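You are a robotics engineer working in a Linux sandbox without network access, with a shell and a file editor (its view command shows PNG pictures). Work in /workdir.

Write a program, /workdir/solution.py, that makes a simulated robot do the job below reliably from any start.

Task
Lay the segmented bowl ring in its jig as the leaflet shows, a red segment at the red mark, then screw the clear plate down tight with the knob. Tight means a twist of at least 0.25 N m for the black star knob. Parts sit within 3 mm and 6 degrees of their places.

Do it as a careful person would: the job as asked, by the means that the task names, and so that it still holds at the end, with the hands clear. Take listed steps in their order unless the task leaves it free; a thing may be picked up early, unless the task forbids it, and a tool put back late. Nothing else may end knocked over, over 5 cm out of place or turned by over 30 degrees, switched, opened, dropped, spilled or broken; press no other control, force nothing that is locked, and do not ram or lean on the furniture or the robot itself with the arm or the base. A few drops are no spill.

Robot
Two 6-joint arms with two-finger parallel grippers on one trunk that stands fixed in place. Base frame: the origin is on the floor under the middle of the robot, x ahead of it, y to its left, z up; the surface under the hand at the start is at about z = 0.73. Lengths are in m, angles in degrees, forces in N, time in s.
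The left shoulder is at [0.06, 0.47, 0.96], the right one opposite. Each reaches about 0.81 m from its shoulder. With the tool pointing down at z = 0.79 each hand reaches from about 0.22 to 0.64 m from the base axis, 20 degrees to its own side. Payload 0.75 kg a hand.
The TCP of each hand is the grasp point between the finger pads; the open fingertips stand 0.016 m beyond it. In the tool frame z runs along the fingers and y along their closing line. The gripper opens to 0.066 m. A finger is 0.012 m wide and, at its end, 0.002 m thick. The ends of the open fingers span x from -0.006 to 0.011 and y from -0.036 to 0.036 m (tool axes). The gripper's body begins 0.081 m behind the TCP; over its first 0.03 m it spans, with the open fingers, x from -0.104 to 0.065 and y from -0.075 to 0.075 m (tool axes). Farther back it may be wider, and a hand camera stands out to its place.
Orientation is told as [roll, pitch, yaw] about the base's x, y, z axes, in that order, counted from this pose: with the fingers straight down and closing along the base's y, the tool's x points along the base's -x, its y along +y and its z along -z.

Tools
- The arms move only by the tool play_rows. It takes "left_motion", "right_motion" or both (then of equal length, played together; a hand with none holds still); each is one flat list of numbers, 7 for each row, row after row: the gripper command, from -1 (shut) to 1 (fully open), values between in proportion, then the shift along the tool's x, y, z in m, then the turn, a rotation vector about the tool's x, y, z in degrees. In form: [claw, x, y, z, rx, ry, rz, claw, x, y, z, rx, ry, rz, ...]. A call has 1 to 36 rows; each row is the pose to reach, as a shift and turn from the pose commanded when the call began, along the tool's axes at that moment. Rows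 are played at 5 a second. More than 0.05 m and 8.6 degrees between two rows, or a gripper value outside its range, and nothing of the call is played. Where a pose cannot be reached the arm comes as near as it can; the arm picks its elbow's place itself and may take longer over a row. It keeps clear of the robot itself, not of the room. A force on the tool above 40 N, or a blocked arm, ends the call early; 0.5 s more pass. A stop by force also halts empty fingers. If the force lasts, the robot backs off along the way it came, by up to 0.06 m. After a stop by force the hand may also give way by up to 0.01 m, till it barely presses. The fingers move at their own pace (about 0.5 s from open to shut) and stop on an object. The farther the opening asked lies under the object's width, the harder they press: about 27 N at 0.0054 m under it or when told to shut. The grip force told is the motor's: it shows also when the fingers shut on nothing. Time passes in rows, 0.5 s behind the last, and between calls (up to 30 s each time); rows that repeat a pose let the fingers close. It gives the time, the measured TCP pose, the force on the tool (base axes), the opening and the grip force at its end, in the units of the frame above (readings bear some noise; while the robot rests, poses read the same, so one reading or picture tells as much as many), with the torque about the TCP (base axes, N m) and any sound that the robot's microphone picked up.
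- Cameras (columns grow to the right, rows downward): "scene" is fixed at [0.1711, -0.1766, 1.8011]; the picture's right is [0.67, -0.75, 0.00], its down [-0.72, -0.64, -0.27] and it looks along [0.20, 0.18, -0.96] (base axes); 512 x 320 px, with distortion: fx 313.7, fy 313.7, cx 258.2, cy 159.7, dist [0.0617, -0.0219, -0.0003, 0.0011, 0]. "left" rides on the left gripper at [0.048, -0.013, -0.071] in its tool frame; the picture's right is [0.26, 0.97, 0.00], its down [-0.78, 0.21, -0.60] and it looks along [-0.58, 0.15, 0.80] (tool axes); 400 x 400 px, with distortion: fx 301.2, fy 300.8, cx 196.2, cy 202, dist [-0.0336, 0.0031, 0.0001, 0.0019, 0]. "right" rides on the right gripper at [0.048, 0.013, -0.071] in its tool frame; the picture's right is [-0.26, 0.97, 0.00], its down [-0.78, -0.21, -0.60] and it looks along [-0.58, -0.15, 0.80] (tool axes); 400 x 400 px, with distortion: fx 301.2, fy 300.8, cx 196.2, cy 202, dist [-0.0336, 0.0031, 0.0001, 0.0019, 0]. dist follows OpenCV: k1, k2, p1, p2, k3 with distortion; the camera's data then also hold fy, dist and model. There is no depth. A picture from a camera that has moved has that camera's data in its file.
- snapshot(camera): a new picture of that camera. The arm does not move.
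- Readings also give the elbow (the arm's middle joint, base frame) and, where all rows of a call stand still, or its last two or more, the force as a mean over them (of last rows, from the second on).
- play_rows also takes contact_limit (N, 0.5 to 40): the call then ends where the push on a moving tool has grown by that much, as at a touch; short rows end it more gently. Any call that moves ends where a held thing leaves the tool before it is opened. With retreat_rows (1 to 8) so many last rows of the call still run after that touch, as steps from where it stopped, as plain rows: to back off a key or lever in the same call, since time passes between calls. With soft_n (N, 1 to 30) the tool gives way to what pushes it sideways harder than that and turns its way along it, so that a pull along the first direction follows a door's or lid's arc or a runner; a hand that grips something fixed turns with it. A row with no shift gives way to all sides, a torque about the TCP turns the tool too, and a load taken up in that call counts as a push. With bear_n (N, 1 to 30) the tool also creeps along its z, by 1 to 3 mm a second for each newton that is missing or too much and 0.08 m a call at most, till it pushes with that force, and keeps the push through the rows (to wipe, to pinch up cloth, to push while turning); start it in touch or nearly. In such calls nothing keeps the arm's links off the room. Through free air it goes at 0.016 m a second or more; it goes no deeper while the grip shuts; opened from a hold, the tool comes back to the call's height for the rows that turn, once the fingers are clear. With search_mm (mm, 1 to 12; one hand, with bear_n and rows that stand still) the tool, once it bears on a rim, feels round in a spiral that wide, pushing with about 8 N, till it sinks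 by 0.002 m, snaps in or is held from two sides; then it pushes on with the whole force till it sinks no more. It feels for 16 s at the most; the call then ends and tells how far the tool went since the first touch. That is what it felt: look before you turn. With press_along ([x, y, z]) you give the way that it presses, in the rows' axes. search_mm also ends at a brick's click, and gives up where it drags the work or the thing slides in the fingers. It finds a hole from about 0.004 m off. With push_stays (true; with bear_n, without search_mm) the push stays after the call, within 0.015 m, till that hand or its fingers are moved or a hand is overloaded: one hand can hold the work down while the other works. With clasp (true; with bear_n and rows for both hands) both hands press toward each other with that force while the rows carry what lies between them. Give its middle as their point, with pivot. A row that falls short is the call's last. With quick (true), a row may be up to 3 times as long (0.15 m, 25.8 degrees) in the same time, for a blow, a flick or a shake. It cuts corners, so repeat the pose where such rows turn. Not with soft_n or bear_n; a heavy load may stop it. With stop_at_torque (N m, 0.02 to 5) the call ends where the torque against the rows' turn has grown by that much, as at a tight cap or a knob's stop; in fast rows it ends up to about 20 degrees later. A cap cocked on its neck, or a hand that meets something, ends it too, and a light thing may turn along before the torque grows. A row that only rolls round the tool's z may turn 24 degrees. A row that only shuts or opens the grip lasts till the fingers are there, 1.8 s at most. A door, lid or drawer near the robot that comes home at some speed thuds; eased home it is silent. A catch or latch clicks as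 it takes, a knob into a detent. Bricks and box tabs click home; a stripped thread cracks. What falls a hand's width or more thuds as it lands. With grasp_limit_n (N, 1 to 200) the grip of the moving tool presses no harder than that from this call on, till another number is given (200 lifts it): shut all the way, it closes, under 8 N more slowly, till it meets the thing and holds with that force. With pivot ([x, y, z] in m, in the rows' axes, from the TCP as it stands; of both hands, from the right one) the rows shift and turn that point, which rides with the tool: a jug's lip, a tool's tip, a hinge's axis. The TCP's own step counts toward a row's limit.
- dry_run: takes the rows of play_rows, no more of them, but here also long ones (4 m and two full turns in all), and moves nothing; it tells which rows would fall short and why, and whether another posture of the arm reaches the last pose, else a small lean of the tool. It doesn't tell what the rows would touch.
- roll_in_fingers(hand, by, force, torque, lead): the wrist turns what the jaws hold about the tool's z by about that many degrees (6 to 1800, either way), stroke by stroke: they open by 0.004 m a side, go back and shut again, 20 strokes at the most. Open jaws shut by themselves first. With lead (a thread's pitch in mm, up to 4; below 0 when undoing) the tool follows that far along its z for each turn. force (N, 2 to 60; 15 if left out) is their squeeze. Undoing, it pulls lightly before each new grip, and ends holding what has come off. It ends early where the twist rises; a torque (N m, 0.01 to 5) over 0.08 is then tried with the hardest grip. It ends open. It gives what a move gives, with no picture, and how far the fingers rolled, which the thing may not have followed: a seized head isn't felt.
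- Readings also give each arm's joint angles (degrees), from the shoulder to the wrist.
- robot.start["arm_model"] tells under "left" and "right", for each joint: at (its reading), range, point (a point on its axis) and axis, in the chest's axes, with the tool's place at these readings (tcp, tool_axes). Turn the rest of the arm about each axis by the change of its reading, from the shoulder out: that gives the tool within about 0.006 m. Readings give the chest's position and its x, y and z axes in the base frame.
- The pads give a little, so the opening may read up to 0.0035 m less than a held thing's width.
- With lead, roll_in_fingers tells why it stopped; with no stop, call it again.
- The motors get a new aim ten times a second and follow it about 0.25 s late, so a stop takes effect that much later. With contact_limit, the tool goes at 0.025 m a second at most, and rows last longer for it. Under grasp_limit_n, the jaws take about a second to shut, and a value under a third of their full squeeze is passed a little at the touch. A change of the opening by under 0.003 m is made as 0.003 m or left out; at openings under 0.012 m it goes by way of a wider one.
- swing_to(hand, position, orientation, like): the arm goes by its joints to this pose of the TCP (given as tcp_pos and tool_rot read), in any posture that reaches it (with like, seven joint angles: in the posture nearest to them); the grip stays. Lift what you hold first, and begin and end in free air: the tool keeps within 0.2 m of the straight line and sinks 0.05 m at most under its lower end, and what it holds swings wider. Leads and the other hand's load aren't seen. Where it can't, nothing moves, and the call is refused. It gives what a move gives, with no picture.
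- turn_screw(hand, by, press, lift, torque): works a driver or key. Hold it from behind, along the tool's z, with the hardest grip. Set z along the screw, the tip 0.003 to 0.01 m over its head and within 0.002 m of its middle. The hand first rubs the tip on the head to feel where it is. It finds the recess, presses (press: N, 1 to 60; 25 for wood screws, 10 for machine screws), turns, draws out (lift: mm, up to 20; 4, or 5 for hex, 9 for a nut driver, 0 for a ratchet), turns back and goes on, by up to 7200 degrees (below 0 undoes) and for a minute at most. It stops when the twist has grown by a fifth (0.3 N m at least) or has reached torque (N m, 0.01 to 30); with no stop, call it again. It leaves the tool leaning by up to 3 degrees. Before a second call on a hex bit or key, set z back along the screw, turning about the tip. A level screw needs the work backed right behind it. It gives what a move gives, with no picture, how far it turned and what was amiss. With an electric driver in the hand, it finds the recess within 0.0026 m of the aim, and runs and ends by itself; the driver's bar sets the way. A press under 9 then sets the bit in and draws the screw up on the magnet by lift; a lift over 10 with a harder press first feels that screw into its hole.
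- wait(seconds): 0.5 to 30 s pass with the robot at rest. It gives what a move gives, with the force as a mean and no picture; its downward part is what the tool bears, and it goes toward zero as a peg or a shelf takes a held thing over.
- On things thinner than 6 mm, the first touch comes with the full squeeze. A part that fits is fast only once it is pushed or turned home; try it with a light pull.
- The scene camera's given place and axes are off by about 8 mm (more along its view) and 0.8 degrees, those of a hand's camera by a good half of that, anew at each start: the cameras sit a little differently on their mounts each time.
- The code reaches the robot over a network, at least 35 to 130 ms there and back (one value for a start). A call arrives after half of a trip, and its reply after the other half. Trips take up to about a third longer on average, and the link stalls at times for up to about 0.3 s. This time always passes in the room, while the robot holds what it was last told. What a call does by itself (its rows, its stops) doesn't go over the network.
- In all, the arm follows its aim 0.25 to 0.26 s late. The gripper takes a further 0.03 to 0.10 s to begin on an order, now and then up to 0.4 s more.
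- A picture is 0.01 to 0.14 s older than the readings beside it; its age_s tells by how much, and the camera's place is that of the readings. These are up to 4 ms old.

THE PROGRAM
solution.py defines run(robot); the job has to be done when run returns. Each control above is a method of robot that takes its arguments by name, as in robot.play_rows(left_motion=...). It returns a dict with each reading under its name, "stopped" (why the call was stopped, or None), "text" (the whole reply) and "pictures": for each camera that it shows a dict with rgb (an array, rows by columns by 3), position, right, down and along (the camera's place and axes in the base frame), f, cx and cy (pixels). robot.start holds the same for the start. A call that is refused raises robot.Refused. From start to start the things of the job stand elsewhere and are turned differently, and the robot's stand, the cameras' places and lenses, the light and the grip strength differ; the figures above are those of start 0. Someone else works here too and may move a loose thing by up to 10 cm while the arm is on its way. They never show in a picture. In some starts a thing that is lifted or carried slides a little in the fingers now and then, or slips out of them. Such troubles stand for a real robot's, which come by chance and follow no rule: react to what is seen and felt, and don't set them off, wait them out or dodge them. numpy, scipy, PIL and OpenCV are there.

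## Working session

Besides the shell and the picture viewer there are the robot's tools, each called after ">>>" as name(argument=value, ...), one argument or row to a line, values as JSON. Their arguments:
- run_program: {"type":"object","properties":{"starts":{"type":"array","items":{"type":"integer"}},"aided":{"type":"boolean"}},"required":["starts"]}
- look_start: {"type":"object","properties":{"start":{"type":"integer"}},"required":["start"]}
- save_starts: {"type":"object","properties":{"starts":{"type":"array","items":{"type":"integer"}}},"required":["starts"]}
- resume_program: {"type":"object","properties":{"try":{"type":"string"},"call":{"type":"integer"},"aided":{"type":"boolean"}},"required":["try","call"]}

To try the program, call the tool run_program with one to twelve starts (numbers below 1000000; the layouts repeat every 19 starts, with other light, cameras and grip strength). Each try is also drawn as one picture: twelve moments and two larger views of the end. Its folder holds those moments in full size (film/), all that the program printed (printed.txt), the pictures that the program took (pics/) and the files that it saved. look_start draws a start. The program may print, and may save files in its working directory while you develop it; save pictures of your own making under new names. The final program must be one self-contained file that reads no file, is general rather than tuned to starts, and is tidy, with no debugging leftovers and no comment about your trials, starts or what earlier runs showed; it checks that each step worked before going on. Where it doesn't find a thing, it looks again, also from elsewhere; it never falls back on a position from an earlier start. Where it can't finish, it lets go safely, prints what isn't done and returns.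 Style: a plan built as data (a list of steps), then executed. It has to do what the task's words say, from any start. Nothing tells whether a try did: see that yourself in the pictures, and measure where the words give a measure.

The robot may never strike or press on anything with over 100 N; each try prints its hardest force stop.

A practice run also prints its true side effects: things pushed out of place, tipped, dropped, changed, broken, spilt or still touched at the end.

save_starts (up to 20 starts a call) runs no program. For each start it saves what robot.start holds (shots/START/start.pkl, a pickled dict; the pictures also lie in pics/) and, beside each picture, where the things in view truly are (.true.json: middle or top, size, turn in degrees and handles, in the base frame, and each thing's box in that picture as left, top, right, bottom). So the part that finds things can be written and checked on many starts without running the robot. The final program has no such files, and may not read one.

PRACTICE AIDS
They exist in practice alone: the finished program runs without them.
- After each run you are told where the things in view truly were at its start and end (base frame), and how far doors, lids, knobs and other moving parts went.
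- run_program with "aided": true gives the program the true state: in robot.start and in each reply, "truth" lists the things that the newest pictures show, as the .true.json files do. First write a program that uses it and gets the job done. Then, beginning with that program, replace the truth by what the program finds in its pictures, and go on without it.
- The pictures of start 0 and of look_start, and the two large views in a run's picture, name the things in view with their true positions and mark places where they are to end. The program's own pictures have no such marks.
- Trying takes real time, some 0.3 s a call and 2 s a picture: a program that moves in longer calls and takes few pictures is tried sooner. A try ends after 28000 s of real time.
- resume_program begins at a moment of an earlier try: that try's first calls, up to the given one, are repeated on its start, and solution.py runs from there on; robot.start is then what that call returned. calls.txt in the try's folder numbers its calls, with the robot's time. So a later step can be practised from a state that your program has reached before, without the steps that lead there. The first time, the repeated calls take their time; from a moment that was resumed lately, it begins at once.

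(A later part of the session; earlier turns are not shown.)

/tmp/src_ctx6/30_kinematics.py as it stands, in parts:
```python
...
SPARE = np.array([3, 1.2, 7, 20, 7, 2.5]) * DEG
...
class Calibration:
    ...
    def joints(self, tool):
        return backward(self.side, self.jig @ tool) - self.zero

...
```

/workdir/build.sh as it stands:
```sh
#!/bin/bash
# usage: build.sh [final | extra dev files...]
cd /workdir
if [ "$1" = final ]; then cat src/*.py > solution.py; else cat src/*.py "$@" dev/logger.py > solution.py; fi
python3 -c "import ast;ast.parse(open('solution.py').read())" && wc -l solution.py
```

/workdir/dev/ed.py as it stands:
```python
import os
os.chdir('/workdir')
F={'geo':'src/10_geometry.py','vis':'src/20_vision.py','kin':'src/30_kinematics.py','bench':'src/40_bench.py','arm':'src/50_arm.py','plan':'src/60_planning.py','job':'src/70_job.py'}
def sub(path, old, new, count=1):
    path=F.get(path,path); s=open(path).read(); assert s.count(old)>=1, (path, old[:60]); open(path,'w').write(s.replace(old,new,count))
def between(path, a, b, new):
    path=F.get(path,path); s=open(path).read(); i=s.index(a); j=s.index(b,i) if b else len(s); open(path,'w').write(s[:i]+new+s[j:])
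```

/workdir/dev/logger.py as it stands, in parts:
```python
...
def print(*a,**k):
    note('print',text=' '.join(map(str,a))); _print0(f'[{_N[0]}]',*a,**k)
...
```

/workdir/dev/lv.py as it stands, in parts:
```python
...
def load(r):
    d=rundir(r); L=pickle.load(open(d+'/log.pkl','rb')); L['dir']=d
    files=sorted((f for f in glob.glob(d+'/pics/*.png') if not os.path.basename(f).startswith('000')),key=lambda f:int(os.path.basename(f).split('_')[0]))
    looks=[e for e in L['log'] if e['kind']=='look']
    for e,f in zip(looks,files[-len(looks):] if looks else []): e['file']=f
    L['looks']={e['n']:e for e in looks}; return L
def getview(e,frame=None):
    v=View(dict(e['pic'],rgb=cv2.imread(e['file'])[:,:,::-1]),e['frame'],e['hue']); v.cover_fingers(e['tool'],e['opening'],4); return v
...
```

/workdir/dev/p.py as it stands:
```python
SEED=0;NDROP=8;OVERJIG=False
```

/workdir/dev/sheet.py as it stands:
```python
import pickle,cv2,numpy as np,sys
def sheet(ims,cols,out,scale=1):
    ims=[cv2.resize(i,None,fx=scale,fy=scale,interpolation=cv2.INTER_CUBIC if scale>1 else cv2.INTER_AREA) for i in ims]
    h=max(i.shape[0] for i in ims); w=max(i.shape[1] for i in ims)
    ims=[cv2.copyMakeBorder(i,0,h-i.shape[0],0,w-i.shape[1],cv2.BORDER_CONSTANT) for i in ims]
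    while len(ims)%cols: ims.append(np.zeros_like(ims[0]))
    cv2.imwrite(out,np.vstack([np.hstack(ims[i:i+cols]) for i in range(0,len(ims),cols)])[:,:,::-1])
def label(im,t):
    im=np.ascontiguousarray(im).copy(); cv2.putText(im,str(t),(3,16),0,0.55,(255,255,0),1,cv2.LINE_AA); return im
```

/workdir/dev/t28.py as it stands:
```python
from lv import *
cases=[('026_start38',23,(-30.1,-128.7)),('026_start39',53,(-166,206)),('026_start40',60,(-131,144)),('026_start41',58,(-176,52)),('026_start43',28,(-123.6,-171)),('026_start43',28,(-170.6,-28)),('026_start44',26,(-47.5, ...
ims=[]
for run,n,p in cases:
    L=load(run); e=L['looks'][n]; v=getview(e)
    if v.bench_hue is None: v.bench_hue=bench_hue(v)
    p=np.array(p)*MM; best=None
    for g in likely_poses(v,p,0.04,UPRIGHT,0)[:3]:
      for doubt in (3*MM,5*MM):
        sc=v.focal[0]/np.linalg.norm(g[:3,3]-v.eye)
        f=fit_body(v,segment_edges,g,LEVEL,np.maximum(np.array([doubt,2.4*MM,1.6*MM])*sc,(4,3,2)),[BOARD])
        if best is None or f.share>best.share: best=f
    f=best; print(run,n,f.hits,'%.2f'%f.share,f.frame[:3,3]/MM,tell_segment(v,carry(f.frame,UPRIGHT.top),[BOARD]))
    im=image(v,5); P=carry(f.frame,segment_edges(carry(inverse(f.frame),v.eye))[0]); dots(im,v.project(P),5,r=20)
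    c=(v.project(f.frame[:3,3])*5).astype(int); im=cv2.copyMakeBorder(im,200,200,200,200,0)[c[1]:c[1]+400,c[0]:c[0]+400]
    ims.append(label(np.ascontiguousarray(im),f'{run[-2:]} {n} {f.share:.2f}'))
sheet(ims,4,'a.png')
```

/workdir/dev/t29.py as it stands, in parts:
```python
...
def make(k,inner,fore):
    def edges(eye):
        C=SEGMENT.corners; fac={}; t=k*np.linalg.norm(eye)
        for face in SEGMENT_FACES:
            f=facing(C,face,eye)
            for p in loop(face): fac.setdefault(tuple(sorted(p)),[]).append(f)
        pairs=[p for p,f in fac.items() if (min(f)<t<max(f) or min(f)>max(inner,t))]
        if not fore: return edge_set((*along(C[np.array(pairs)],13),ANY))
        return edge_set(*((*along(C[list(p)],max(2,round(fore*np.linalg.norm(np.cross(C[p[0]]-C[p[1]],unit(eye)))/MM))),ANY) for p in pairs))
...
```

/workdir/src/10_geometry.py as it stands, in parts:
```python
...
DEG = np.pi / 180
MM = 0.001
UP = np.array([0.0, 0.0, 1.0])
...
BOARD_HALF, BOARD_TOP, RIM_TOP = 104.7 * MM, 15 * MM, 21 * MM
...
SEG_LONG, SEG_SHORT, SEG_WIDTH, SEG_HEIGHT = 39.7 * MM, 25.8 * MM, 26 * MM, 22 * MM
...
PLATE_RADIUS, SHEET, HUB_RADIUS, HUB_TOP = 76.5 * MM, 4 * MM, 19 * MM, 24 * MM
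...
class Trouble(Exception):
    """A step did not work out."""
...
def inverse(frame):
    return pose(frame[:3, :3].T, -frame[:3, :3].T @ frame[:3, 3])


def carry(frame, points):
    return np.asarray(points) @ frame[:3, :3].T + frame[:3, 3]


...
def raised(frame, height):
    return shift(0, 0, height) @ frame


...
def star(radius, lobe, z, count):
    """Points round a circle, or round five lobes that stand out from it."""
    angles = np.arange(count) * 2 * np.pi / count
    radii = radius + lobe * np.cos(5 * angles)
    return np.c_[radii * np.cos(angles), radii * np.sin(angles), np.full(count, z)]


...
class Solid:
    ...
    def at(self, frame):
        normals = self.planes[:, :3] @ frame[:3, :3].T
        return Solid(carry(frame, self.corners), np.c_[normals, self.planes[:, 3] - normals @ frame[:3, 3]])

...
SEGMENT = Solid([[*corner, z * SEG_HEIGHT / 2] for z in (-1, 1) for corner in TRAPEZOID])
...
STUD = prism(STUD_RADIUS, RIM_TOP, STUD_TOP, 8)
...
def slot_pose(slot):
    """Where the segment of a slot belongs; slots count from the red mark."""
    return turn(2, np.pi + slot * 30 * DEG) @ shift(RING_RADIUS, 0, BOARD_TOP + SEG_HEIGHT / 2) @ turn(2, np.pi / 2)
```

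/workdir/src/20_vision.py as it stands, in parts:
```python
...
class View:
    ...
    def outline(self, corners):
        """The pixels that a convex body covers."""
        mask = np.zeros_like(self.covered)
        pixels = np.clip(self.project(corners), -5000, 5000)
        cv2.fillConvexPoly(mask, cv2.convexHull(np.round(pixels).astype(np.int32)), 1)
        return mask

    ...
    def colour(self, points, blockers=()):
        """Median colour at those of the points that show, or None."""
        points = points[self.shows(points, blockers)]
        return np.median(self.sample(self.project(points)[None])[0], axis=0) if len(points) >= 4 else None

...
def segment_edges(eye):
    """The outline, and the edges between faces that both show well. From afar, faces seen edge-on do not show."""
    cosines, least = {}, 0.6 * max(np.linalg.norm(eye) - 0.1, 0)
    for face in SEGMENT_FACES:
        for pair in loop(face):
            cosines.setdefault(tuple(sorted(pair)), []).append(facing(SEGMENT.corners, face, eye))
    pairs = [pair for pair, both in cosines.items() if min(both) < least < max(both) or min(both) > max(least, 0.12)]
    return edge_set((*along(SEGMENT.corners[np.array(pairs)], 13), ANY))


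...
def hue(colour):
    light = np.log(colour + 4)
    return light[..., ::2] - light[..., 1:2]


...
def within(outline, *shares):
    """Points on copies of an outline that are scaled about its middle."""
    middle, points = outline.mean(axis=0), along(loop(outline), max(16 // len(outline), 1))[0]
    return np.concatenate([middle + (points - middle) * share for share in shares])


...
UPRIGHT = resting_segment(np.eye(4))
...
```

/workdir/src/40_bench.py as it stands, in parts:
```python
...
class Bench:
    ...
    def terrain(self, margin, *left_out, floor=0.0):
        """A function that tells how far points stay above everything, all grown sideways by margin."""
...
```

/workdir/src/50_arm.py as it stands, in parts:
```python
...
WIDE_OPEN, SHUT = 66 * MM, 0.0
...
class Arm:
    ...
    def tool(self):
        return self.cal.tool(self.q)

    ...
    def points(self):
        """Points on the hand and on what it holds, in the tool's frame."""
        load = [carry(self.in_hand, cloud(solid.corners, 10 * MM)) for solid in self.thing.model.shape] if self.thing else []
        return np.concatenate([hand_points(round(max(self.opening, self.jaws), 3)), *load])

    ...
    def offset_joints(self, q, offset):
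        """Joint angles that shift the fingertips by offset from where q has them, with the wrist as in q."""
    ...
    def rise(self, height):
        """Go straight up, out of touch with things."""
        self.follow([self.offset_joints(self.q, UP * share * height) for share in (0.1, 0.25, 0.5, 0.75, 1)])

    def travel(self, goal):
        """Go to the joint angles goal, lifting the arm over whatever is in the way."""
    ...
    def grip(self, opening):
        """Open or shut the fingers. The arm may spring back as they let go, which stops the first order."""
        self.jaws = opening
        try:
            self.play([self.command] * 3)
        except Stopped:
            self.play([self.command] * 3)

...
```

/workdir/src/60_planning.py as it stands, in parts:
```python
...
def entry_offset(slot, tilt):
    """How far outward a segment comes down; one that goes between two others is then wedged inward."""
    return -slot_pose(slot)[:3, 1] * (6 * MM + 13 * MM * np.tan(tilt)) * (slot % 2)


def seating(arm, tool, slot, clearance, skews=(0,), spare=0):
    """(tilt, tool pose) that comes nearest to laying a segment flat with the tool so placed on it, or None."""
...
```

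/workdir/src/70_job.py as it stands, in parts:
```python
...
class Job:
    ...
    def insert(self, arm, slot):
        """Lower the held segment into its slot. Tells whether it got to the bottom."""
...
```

```bash
cd /workdir && python3 dev/lv.py 034 -p 143,146,212,215,221,223,229,232,262,265,271,273,279,283,289,297 -s 0.9; python3 dev/lv.py 034 215 232 | cut -c1-150; python3 - <<'EOF'
import sys; sys.path.insert(0,'/workdir/dev')
from lv import *
L=load('034')
for n in (146,232,283): print(n,[(k,s,f[:3,3]/MM,f[2,:3]) for k,f,s in L['looks'][n]['things'] if s!='loose'])
EOF
```

```text
[143, 146, 212, 215, 221, 223, 229, 232, 262, 265, 271, 273, 279, 283, 289, 297]
215 r LOOK pick<gather<lay<attempt open 65.7
216 r glide<pick<gather<lay                  at [   6.  -261.5   41.1] miss [ 0.2  0.1  0.1  0.2 -1.  -0.5] 
217 r glide<pick<gather<lay                  at [   5.9 -260.5   30.2] miss [ 0.2 -0.2 -0.1  0.2  0.  -0.3] 
218 r glide<pick<gather<lay                  at [   6.1 -260.4   12. ] miss [ 0.2 -0.3 -0.1  0.4  0.1  0.5] 
220 r rise<pick<gather<lay                   at [   4.7 -260.6   45.1] miss [ 0.   0.1  0.  -1.2 -0.5  1.2] 
221 r LOOK pick<gather<lay<attempt open 24.9
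221   fit segment_edges check_hold<pick<gather<la 69 0.86 d [-0.  -0.  -0.  -0.3 -0.2 -0.8]
222 r travel<put_down<gather<lay             at [  -4.4 -238.2   53.5] miss [-0.3  0.3  0.1 -0.5 -0.8 -1.8] 
223 r LOOK put_down<gather<lay<attempt open 24.9
223   fit segment_edges check_hold<put_down<gathe 80 1.00 d [ 0.   0.3 -0.1  0.4  0.  -0.5]
224 r glide<put_down<gather<lay              at [  -2.9 -238.5   27. ] miss [ 0.  -0.3  0.2  1.1 -1.1  0.4] 
225 r glide<put_down<gather<lay              at [  -2.3 -237.8   15.6] miss [ 0.1 -0.2  0.1  1.6 -0.4 -0. ] 
227 r rise<let_go<put_down<gather            at [  -4.1 -238.4   52.6] miss [-0.1  0.1  0.3 -2.  -0.7 -1. ] 
228 r travel<look_at<inspect<search          at [  11.1 -228.8  143.4] miss [-0.  -0.1  0.1  0.7  0.8  2.4] 
229 r LOOK look_at<inspect<search<gather open 38.9
231 r travel<pick<gather<lay                 at [  -0.  -251.8   62.2] miss [-0.1  0.1  0.1 -0.5  0.4 -0.3] 
232 r LOOK pick<gather<lay<attempt open 65.9
146 [('pale', 'astray', array([ -62.1, -154.8,   11.6]), array([-0., -0.,  1.]))]
232 [('pale', 'astray', array([   0. , -252.3,   20.5]), array([0.2, 0.1, 1. ]))]
283 [('dark', 'astray', array([-160.6, -167.8,    9.8]), array([0., 1., 0.]))]
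```

View /workdir/dev/a.png

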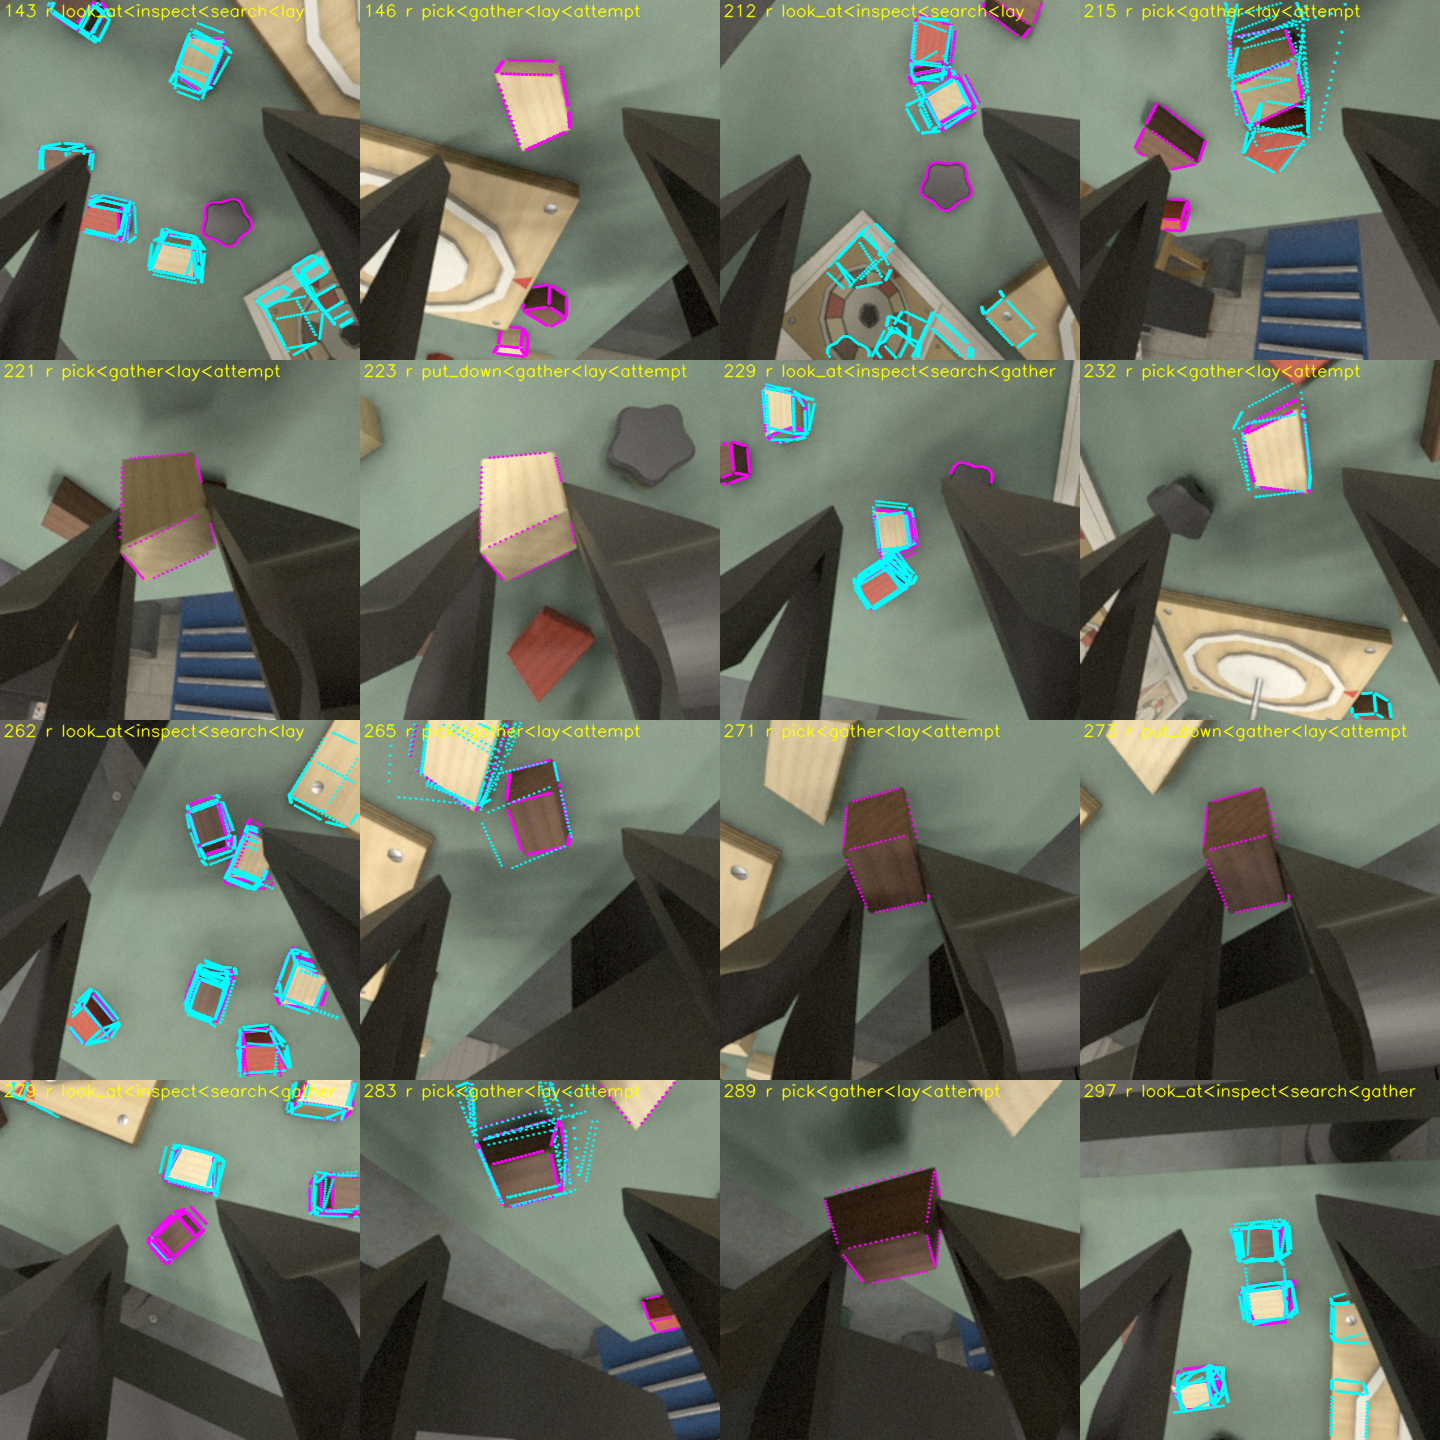

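```bash
cd /workdir && sed -i "s/^cases=.*/cases=[('034',143,(-62,-155)),('034',229,(0,-245)),('026_start38',23,(-30.1,-128.7)),('026_start43',28,(-170.6,-28))]/" dev/t28.py && python3 dev/t28.py
```

```text
034 143 48 0.62 [ -62.7 -154.9   10.5] pale
034 229 45 0.58 [  -3.5 -251.4   10.7] pale
026_start38 23 49 1.00 [ -31.5 -127.4   11.7] pale
026_start43 28 60 0.51 [-170.1  -31.    11. ] pale
```

View /workdir/dev/a.png

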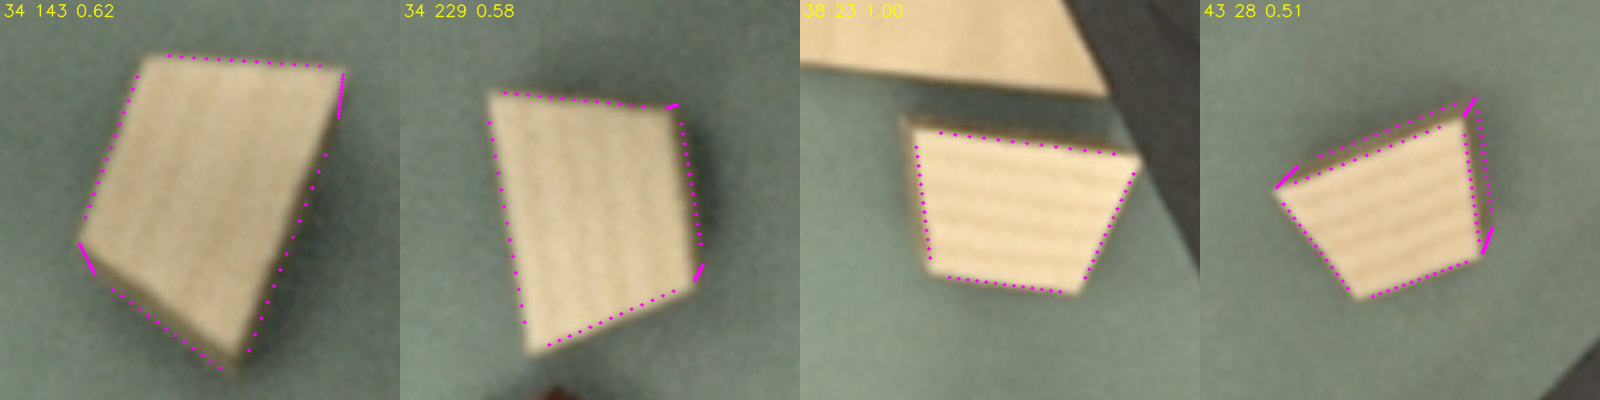

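```bash
cd /workdir && sed -i 's/t=k\*np.linalg.norm(eye)/t=np.clip(k[0]*(np.linalg.norm(eye)-.1),0,k[1])/' dev/t29.py && export OMP_NUM_THREADS=1 && (python3 dev/t29.py "[((.6,1),.12,0),((1.5,.15),.12,0),((3,.15),.12,0)]" > /tmp/a1.txt 2>&1 &  python3 dev/t29.py "[((1.5,.2),.12,0),((3,.2),.12,0),((6,.12),.12,0)]" > /tmp/a2.txt 2>&1; wait); cat /tmp/a1.txt /tmp/a2.txt
```

```text
171 184 210
((0.6, 1), 0.12, 0) hand <.7:3 m0.87 sd[0.2  0.51 0.09 0.42] | near <.7:4 <.8:6 m0.95 hits5% 50 z11.0+-0.73 | far <.7:4 <.8:19 m0.92 hits5% 44 z10.7+-0.80
((1.5, 0.15), 0.12, 0) hand <.7:3 m0.87 sd[0.2  0.51 0.09 0.42] | near <.7:4 <.8:8 m0.95 hits5% 47 z11.1+-0.72 | far <.7:2 <.8:14 m0.93 hits5% 46 z10.7+-0.80
((3, 0.15), 0.12, 0) hand <.7:3 m0.87 sd[0.2  0.51 0.09 0.43] | near <.7:4 <.8:9 m0.94 hits5% 43 z11.2+-0.69 | far <.7:2 <.8:14 m0.93 hits5% 46 z10.7+-0.80
171 184 210
((1.5, 0.2), 0.12, 0) hand <.7:3 m0.87 sd[0.2  0.51 0.09 0.42] | near <.7:4 <.8:8 m0.95 hits5% 47 z11.1+-0.72 | far <.7:2 <.8:13 m0.94 hits5% 44 z10.7+-0.80
((3, 0.2), 0.12, 0) hand <.7:3 m0.87 sd[0.2  0.51 0.09 0.43] | near <.7:4 <.8:10 m0.94 hits5% 43 z11.2+-0.69 | far <.7:2 <.8:13 m0.94 hits5% 44 z10.7+-0.80
((6, 0.12), 0.12, 0) hand <.7:3 m0.87 sd[0.2  0.51 0.09 0.43] | near <.7:4 <.8:8 m0.95 hits5% 45 z11.2+-0.71 | far <.7:3 <.8:18 m0.92 hits5% 46 z10.7+-0.81
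```

```bash
cd /workdir && python3 - <<'EOF'
import sys; sys.path.insert(0,'dev')
from ed import *
sub('vis','0.6 * max(np.linalg.norm(eye) - 0.1, 0)','np.clip(1.5 * (np.linalg.norm(eye) - 0.1), 0, 0.18)')
EOF
cat > dev/e15.py <<'EOF'
# deliberate drops on the way to the slot, to test the recovery in the real flow
_rng=np.random.default_rng(SEED); _ins=Job.insert; _dropped=set()
def _insert(self,arm,slot):
    if slot not in _dropped and _rng.random()<PDROP:
        _dropped.add(slot); tilt,target=seating(arm,inverse(arm.in_hand),slot,self.bench.terrain(2*MM),np.arange(-4,5,2)*DEG,SPARE/2)
        a=arm.q; b=arm.offset_joints(arm.cal.joints(target),entry_offset(slot,tilt)+UP*34*MM)
        for _ in range(50):
            s=min(1,_rng.uniform(.5,1.15)); q=a+(b-a)*s
            if np.linalg.norm((arm.cal.tool(q)@arm.in_hand)[:2,3])<0.115: break
        cl=self.bench.terrain(14*MM,floor=HUB_TOP)
        while cl(carry(arm.cal.tool(q),arm.points()))<10*MM: q=q-[0,.5*DEG,0,0,0,0]
        arm.travel(q); print('DROP',arm.thing.kind,slot,(arm.tool@arm.in_hand)[:3,3]/MM); arm.grip(40*MM); arm.rise(.025); arm.grip(SHUT); raise Trouble('dropped')
    return _ins(self,arm,slot)
Job.insert=_insert
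_search=Job.search
def _s(self,thing,points):
    n=_N[0]; _search(self,thing,points); print('  search',thing.kind,thing.state,thing.place/MM,thing.frame[2,:3],_N[0]-n)
Job.search=_s
EOF
echo "SEED=0;PDROP=0.8" > dev/p.py; python3 dev/resume.py 026_start39 "lay('red', 0)" - dev/p.py dev/e15.py
```

```text
1784 solution.py
026_start39 call 57
```

>>> resume_program(
  try="026_start39",
  call=57,
)

```text
start 39: the program ran to its end; ended at 1166 s after 399 calls; force stops 10, the hardest at 40 N; side effects: none; picture: runs/035_start39/film.png
truly, at the start (base frame, m): red segment middle [0.38, 0.241, 0.741], turned -134.0 degrees; pale segment middle [0.404, -0.244, 0.741], turned 80.0 degrees; dark segment middle [0.285, -0.012, 0.741], turned 150.0 degrees; pale segment middle [0.328, -0.231, 0.741], turned 175.0 degrees; red segment middle [0.406, -0.348, 0.741], turned 41.0 degrees; pale segment middle [0.291, 0.358, 0.741], turned 16.0 degrees; dark segment middle [0.252, -0.256, 0.741], turned -157.0 degrees; pale segment middle [0.25, 0.157, 0.741], turned -5.0 degrees; red segment middle [0.256, -0.413, 0.741], turned 157.0 degrees; pale segment middle [0.313, 0.238, 0.741], turned -138.0 degrees; dark segment middle [0.303, -0.331, 0.741], turned -88.0 degrees; pale segment middle [0.297, 0.092, 0.741], turned -165.0 degrees; clear press plate middle [0.549, 0.249, 0.742], turned 108.0 degrees; black star knob middle [0.468, -0.263, 0.742], turned 63.0 degrees; ring leaflet middle [0.634, -0.082, 0.863], turned -90.0 degrees; dark wooden button middle [0.315, 0.53, 0.749], turned -90.0 degrees
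truly, at the end (base frame, m): red segment middle [0.447, 0.003, 0.756], turned 151.0 degrees; pale segment middle [0.404, -0.245, 0.741], turned 79.0 degrees; dark segment middle [0.525, -0.2, 0.746], turned 180.0 degrees; pale segment middle [0.328, -0.231, 0.741], turned 175.0 degrees; red segment middle [0.353, -0.05, 0.756], turned -90.0 degrees; pale segment middle [0.291, 0.358, 0.741], turned 16.0 degrees; dark segment middle [0.384, -0.104, 0.756], turned -30.0 degrees; pale segment middle [0.478, -0.048, 0.764], turned 151.0 degrees; red segment middle [0.446, -0.103, 0.756], turned 31.0 degrees; pale segment middle [0.313, 0.238, 0.741], turned -138.0 degrees; dark segment middle [0.385, 0.004, 0.756], turned -150.0 degrees; pale segment middle [0.297, 0.092, 0.741], turned -165.0 degrees; clear press plate middle [0.549, 0.249, 0.742], turned 108.0 degrees; black star knob middle [0.468, -0.262, 0.742], turned 63.0 degrees; ring leaflet middle [0.634, -0.082, 0.863], turned -90.0 degrees
ray [-0.42 64.37 30.94] [ 0.03 -0.02  1.  ] 4
[438] Trying again: the left arm stopped: stopped in row 6 (left hand): the force on the tool passed its limit at 40 N (the readings are from after the stop); the commanded pose is now the measured one
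[440] Trying again: the left arm stopped: stopped in row 5 (left hand): the force on the tool passed its limit at 40 N (the readings are from after the stop); the commanded pose is now the measured one
[442] Trying again: the left arm stopped: stopped in row 5 (left hand): the force on the tool passed its limit at 40 N (the readings are from after the stop); the commanded pose is now the measured one
[444] Trying again: the left arm stopped: stopped in row 5 (left hand): the force on the tool passed its limit at 40 N (the readings are from after the stop); the commanded pose is now the measured one
[444] Gave up (too many tries failed). Not done: lay a pale segment in slot 7; lay a pale segment in slot 5; lay a pale segment in slot 9; lay a pale segment in slot 3; lay a pale segment in slot 11; lay a pale segment in slot 1; thread the plate on the stud; lower the plate onto the ring; start the knob on the stud; screw the knob down tight
[446] Trying again: the left arm stopped: stopped in row 5 (left hand): the force on the tool passed its limit at 40 N (the readings are from after the stop); the commanded pose is now the measured one
[448] Trying again: the left arm stopped: stopped in row 5 (left hand): the force on the tool passed its limit at 40 N (the readings are from after the stop); the commanded pose is now the measured one
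[450] Trying again: the left arm stopped: stopped in row 5 (left hand): the force on the tool passed its limit at 40 N (the readings are from after the stop); the commanded pose is now the measured one
[452] Trying again: the left arm stopped: stopped in row 5 (left hand): the force on the tool passed its limit at 40 N (the readings are from after the stop); the commanded pose is now the measured one
[454] Trying again: the left arm stopped: stopped in row 6 (left hand): the force on the tool passed its limit at 40 N (the readings are from after the stop); the commanded pose is now the measured one
[456] Trying again: the left arm stopped: stopped in row 5 (left hand): the force on the tool passed its limit at 40 N (the readings are from after the stop); the commanded pose is now the measured one
[456] The hands could not be withdrawn: too many tries failed
calls 456 t 1166.4 cpu 251
```

```bash
cd /workdir && cut -c1-150 runs/035_start39/printed.txt | head -48; python3 dev/lv.py 035 425 442 | cut -c1-150
```

```text
[68] DROP red 0 [-15.32 -95.47  50.99]
[71] Trying again: dropped
[81]   search red astray [  37.46 -180.32   16.  ] [-0.97 -0.26 -0.01] 6
[97]   search red astray [  80.74 -154.34   16.37] [-0.97 -0.24  0.02] 2
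[113]   search red loose [  73.92 -153.13   10.74] [-0. -0.  1.] 2
[142] DROP red 4 [ 31.29 -55.23  60.12]
[145] Trying again: dropped
[151]   search red astray [ 25.64 -61.32  32.74] [ 0.01 -0.09  1.  ] 2
[214] DROP dark 6 [56.37  2.03 58.66]
[217] Trying again: dropped
[223]   search dark astray [107.64  -9.02  18.08] [-0.97 -0.25  0.01] 2
[227] Trying again: the dark part lies otherwise than it seemed
[262]   search dark lost [  80.   -156.     15.87] [-0.26 -0.97 -0.  ] 20
[293] DROP dark 2 [-30.72 -53.38  58.39]
[296] Trying again: dropped
[304]   search dark astray [-22.6  -53.32  30.42] [-0.09  0.16  0.98] 4
[306] Trying again: the dark part was not where it had been
[309]   search dark astray [-16.64 -52.71  30.07] [ 0.26 -0.02  0.97] 2
[311] Trying again: the dark part was not where it had been
[318]   search dark astray [-23.36 -53.53  26.09] [-0.01  0.3   0.95] 6
[335] Trying again: the dark part was not where it had been
[345]   search dark astray [61.85 -2.6  29.1 ] [-0.06 -0.04  1.  ] 9
[408] DROP pale 7 [60.09 34.86 59.51]
[411] Trying again: dropped
[422]   search pale astray [-2.09 58.52 29.19] [ 0.16 -0.08  0.98] 7
[424] Trying again: the pale part was not where it had been
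[429]   search pale astray [-0.42 64.37 30.94] [ 0.03 -0.02  1.  ] 4
[438] Trying again: the left arm stopped: stopped in row 6 (left hand): the force on the tool passed its limit at 40 N (the readings are from after th
[440] Trying again: the left arm stopped: stopped in row 5 (left hand): the force on the tool passed its limit at 40 N (the readings are from after th
[442] Trying again: the left arm stopped: stopped in row 5 (left hand): the force on the tool passed its limit at 40 N (the readings are from after th
[444] Trying again: the left arm stopped: stopped in row 5 (left hand): the force on the tool passed its limit at 40 N (the readings are from after th
[444] Gave up (too many tries failed). Not done: lay a pale segment in slot 7; lay a pale segment in slot 5; lay a pale segment in slot 9; lay a pale 
[446] Trying again: the left arm stopped: stopped in row 5 (left hand): the force on the tool passed its limit at 40 N (the readings are from after th
[448] Trying again: the left arm stopped: stopped in row 5 (left hand): the force on the tool passed its limit at 40 N (the readings are from after th
[450] Trying again: the left arm stopped: stopped in row 5 (left hand): the force on the tool passed its limit at 40 N (the readings are from after th
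[452] Trying again: the left arm stopped: stopped in row 5 (left hand): the force on the tool passed its limit at 40 N (the readings are from after th
[454] Trying again: the left arm stopped: stopped in row 6 (left hand): the force on the tool passed its limit at 40 N (the readings are from after th
[456] Trying again: the left arm stopped: stopped in row 5 (left hand): the force on the tool passed its limit at 40 N (the readings are from after th
[456] The hands could not be withdrawn: too many tries failed
calls 456 t 1166.4 cpu 251
425 r rise<recover<attempt<run               at [ -1.3  57.3 111.3] miss [-0.4  0.3  0.  -1.5 -1.9 -1.5] 
427 r travel<park<look_at<inspect            at [-138.3 -419.6  245.4] miss [-0.5 -0.4 -0.2  0.6 -1.4  0.5] 
428 l travel<look_at<inspect<search          at [-15.7  76.1 141.9] miss [-0.1  0.1  0.1 -0.9 -0.5 -0. ] 
429 l LOOK look_at<inspect<search<gather open 65.5
429 PRINT   search pale astray [-0.42 64.37 30.94] [ 0.03 -0.02  1.  ] 4
431 l travel<pick<gather<fetch               at [ 0.  64.1 73.6] miss [-0.2 -0.   0.1  0.6 -0.3  0.7] 
432 l LOOK pick<gather<fetch<lay open 65.5
433 l glide<pick<gather<fetch                at [-0.7 62.6 48. ] miss [ 0.1  0.   0.2 -0.8  0.2  0.1] 
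434 l glide<pick<gather<fetch                at [-0.2 61.5 36. ] miss [-0.2 -0.2  0.2 -0.3 -0.9 -0.8] 
435 l glide<pick<gather<fetch                at [ 0.1 60.8 21.3] miss [-0.2 -0.1 -0.   0.  -1.6  3.4] 
438 l rise<let_go<pick<gather                at [ 0.1 61.9 17.2] miss [  1.    0.8  -0.1   0.1  -0.1 -37.2] exc
438 PRINT Trying again: the left arm stopped: stopped in row 6 (left hand): the force on the tool passed its limit at 40 N (the readings are from afte
439 CALL swing_to None
440 l rise<recover<attempt<run               at [-0.  61.8 17.4] miss [  0.8   0.7  -0.   -0.1  -0.1 -39.8] exc
440 PRINT Trying again: the left arm stopped: stopped in row 5 (left hand): the force on the tool passed its limit at 40 N (the readings are from afte
441 CALL swing_to None
442 l rise<recover<attempt<run               at [ 0.  61.8 17.6] miss [  1.3   0.8   0.1   0.    0.1 -39.9] exc
442 PRINT Trying again: the left arm stopped: stopped in row 5 (left hand): the force on the tool passed its limit at 40 N (the readings are from afte
```

```bash
cd /workdir && python3 dev/lv.py 035 220 346 -g LOOK | awk '{printf "%s %s; ", $1,substr($4,1,12)}'; echo; python3 dev/lv.py 035 -p 223,227,304,306,309,311,318,335,345,422,424,429,432 -s 0.9 -m 1; python3 - <<'EOF'
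import sys; sys.path.insert(0,'/workdir/dev')
from lv import *
L=load('035')
for e in L['log']:
    if e['kind']=='call' and 435<=e['n']<=440: print(e['n'],e['r']['left_grip_width'],e['r']['left_gripper_force'],e['r']['left_contact_force'])
EOF
```

```text
223 look_at<insp; 227 pick<gather<; 230 pick<gather<; 236 pick<gather<; 238 put_down<gat; 244 look_at<insp; 246 look_at<insp; 248 look_at<insp; 250 look_at<insp; 252 look_at<insp; 254 look_at<insp; 256 look_at<insp; 258 look_at<insp; 260 look_at<insp; 262 look_at<insp; 264 pick<fetch<l; 270 pick<fetch<l; 273 insert<lay<a; 281 lay<attempt<; 285 pick<fetch<l; 291 pick<fetch<l; 302 look_at<insp; 304 look_at<insp; 306 pick<gather<; 309 look_at<insp; 311 pick<gather<; 314 look_at<insp; 316 look_at<insp; 318 look_at<insp; 320 pick<gather<; 326 pick<gather<; 328 put_down<gat; 335 pick<gather<; 338 look_at<insp; 340 look_at<insp; 343 look_at<insp; 345 look_at<insp; 
[223, 227, 304, 306, 309, 311, 318, 335, 345, 422, 424, 429, 432]
435 0.0412 0.1 [-5.0, 5.3, 6.1]
436 0.0 17.4 [-6.2, 8.1, 1.0]
437 0.0216 0.0 [0.3, -1.6, 6.6]
438 0.0221 0.0 [-6.5, 6.2, -3.7]
439 0.0221 0.1 [0.7, -2.0, 0.9]
440 0.0223 0.1 [-1.2, 3.3, -2.1]
```

View /workdir/dev/a.png

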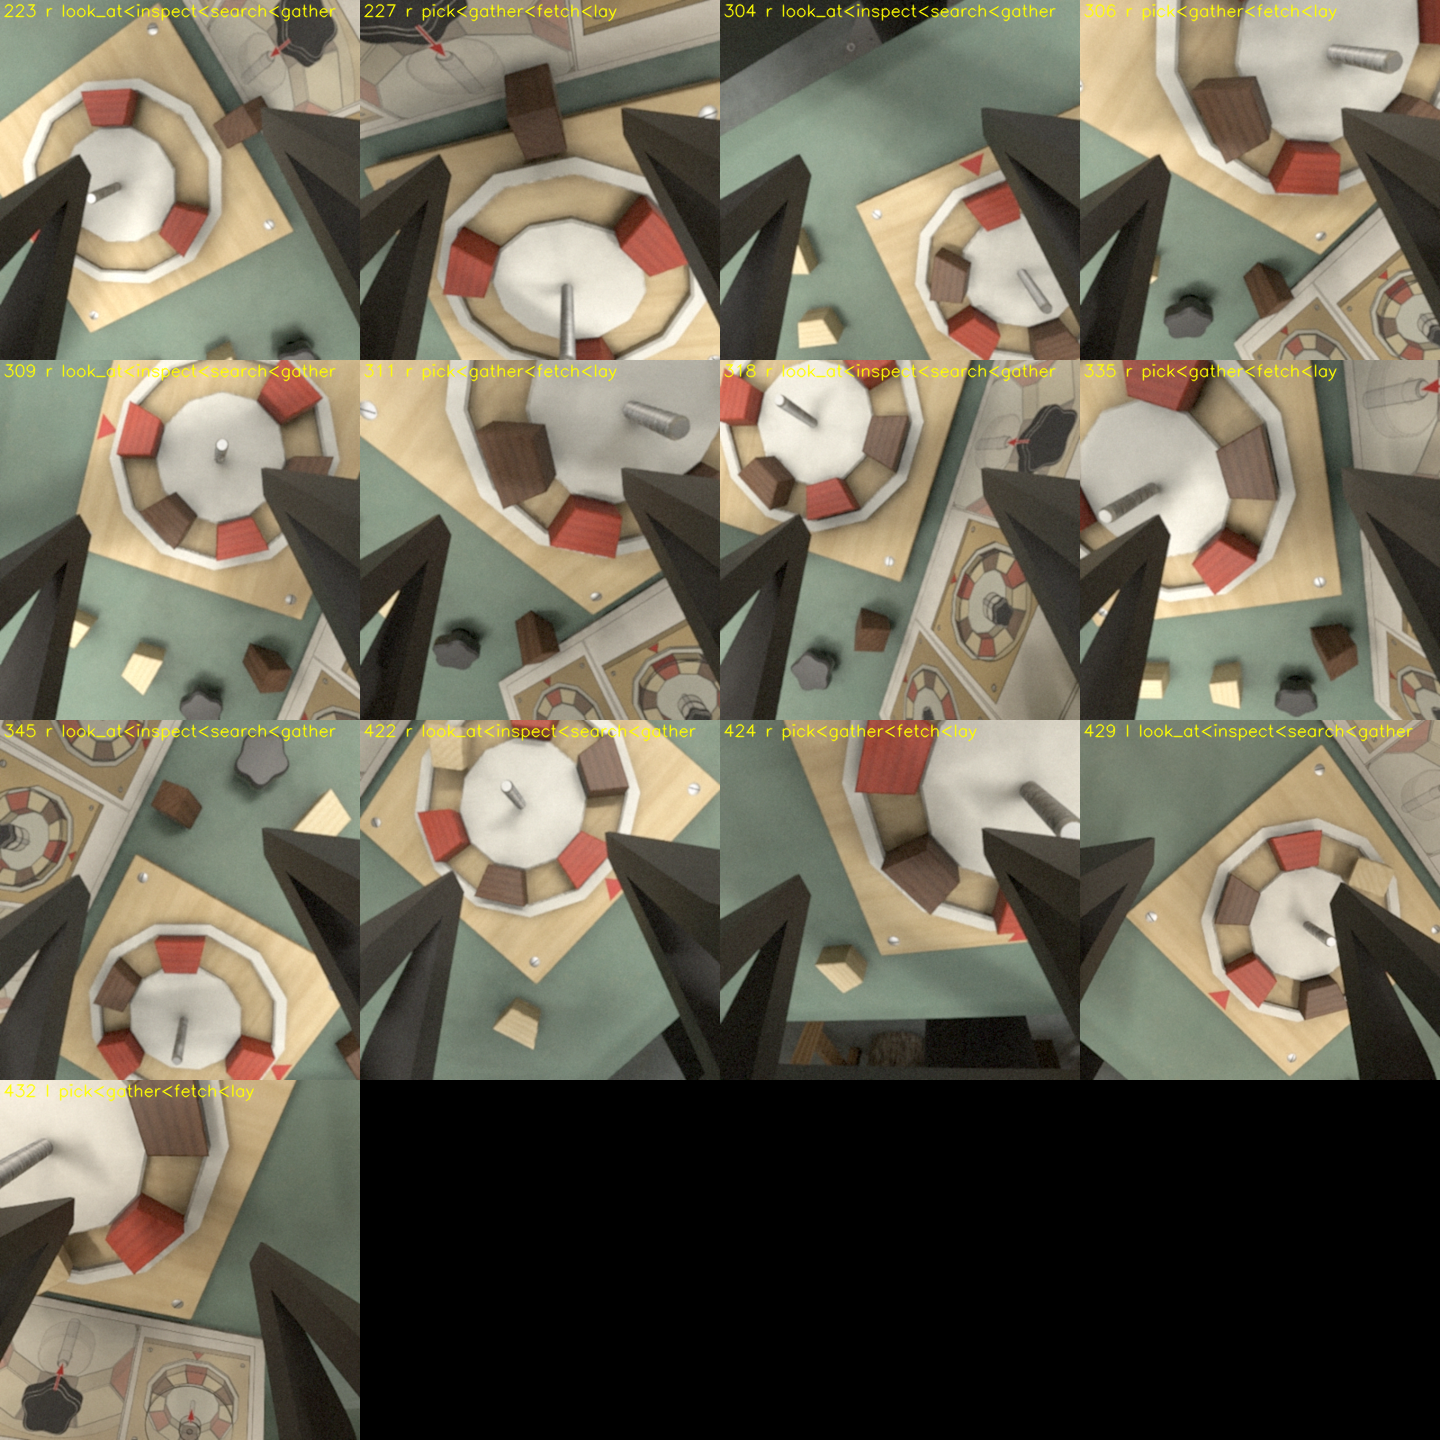

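```bash
cd /workdir && cat > dev/t30.py <<'EOF'
from lv import *
np.set_printoptions(precision=2)
for d in sorted(glob.glob('../runs/026*')):
    L=load(os.path.basename(d)); P=[];E=[];B=[]
    for n,e in L['looks'].items():
        if not e['who'].startswith(('lay<','insert')): continue
        v=getview(e)
        if e['in_hand'] is not None: v.covered|=cv2.dilate(v.outline(carry(e['tool']@e['in_hand'],SEGMENT.corners)),np.ones((7,7)))
        fit=[(k,f) for k,f,s in e['things'] if s=='fitted']; bl=[STUD]+[SEGMENT.at(f) for k,f in fit]
        disc=v.colour(star(.035,0,RIM_TOP,40),bl)
        if disc is None: continue
        def feat(c): h=hue(c)-hue(disc); return [h[0]+h[1],h[0]-h[1],np.log(c[1]/disc[1])]
        for s in range(12):
            f=slot_pose(s); k=[k for k,g in fit if np.linalg.norm(g[:3,3]-f[:3,3])<.01]
            if k==['pale']:
                c=v.colour(within(carry(raised(f,.001),UPRIGHT.top),.3,.7),bl[:1]); 
                if c is not None: P.append(feat(c))
            if not k:
                c=v.colour(within(carry(raised(f,-SEG_HEIGHT),UPRIGHT.top),.3,.6),bl)
                if c is not None: E.append(feat(c))
    print(d[-2:],'pale',*np.percentile(P,[5,95],axis=0).T,' floor',*np.percentile(E,[5,95],axis=0).T)
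EOF
python3 dev/t30.py
```

```text
38 pale [-0.14 -0.11] [0.3  0.38] [-0.69  0.03]  floor [-0.15 -0.1 ] [0.38 0.45] [-0.6  -0.12]
39 pale [-0.16 -0.12] [0.31 0.4 ] [-0.52  0.11]  floor [-0.16 -0.08] [0.38 0.44] [-0.83  0.02]
40 pale [-0.17 -0.11] [0.29 0.4 ] [-0.3   0.07]  floor [-0.15 -0.09] [0.38 0.45] [-0.81 -0.13]
41 pale [-0.14 -0.1 ] [0.3  0.41] [-0.62  0.15]  floor [-0.15 -0.11] [0.37 0.44] [-0.81 -0.16]
42 pale [-0.15 -0.11] [0.3  0.38] [-0.57  0.11]  floor [-0.16 -0.1 ] [0.38 0.46] [-0.66  0.  ]
43 pale [-0.15 -0.11] [0.32 0.39] [-0.63  0.06]  floor [-0.14 -0.1 ] [0.38 0.45] [-0.68 -0.09]
44 pale [-0.15 -0.11] [0.32 0.39] [-0.27  0.11]  floor [-0.16 -0.09] [0.39 0.46] [-0.75 -0.1 ]
45 pale [-0.14 -0.12] [0.34 0.4 ] [-0.38  0.1 ]  floor [-0.16 -0.08] [0.39 0.47] [-0.7  -0.14]
46 pale [-0.15 -0.1 ] [0.27 0.36] [-0.46  0.05]  floor [-0.14 -0.09] [0.37 0.46] [-0.81 -0.17]
47 pale [-0.15 -0.12] [0.32 0.38] [-0.53  0.11]  floor [-0.15 -0.09] [0.39 0.45] [-0.81 -0.15]
48 pale [-0.15 -0.1 ] [0.31 0.4 ] [-0.58  0.25]  floor [-0.15 -0.1 ] [0.38 0.46] [-0.74 -0.2 ]
49 pale [-0.14 -0.1 ] [0.29 0.36] [-0.3   0.08]  floor [-0.15 -0.1 ] [0.36 0.46] [-0.74 -0.14]
```

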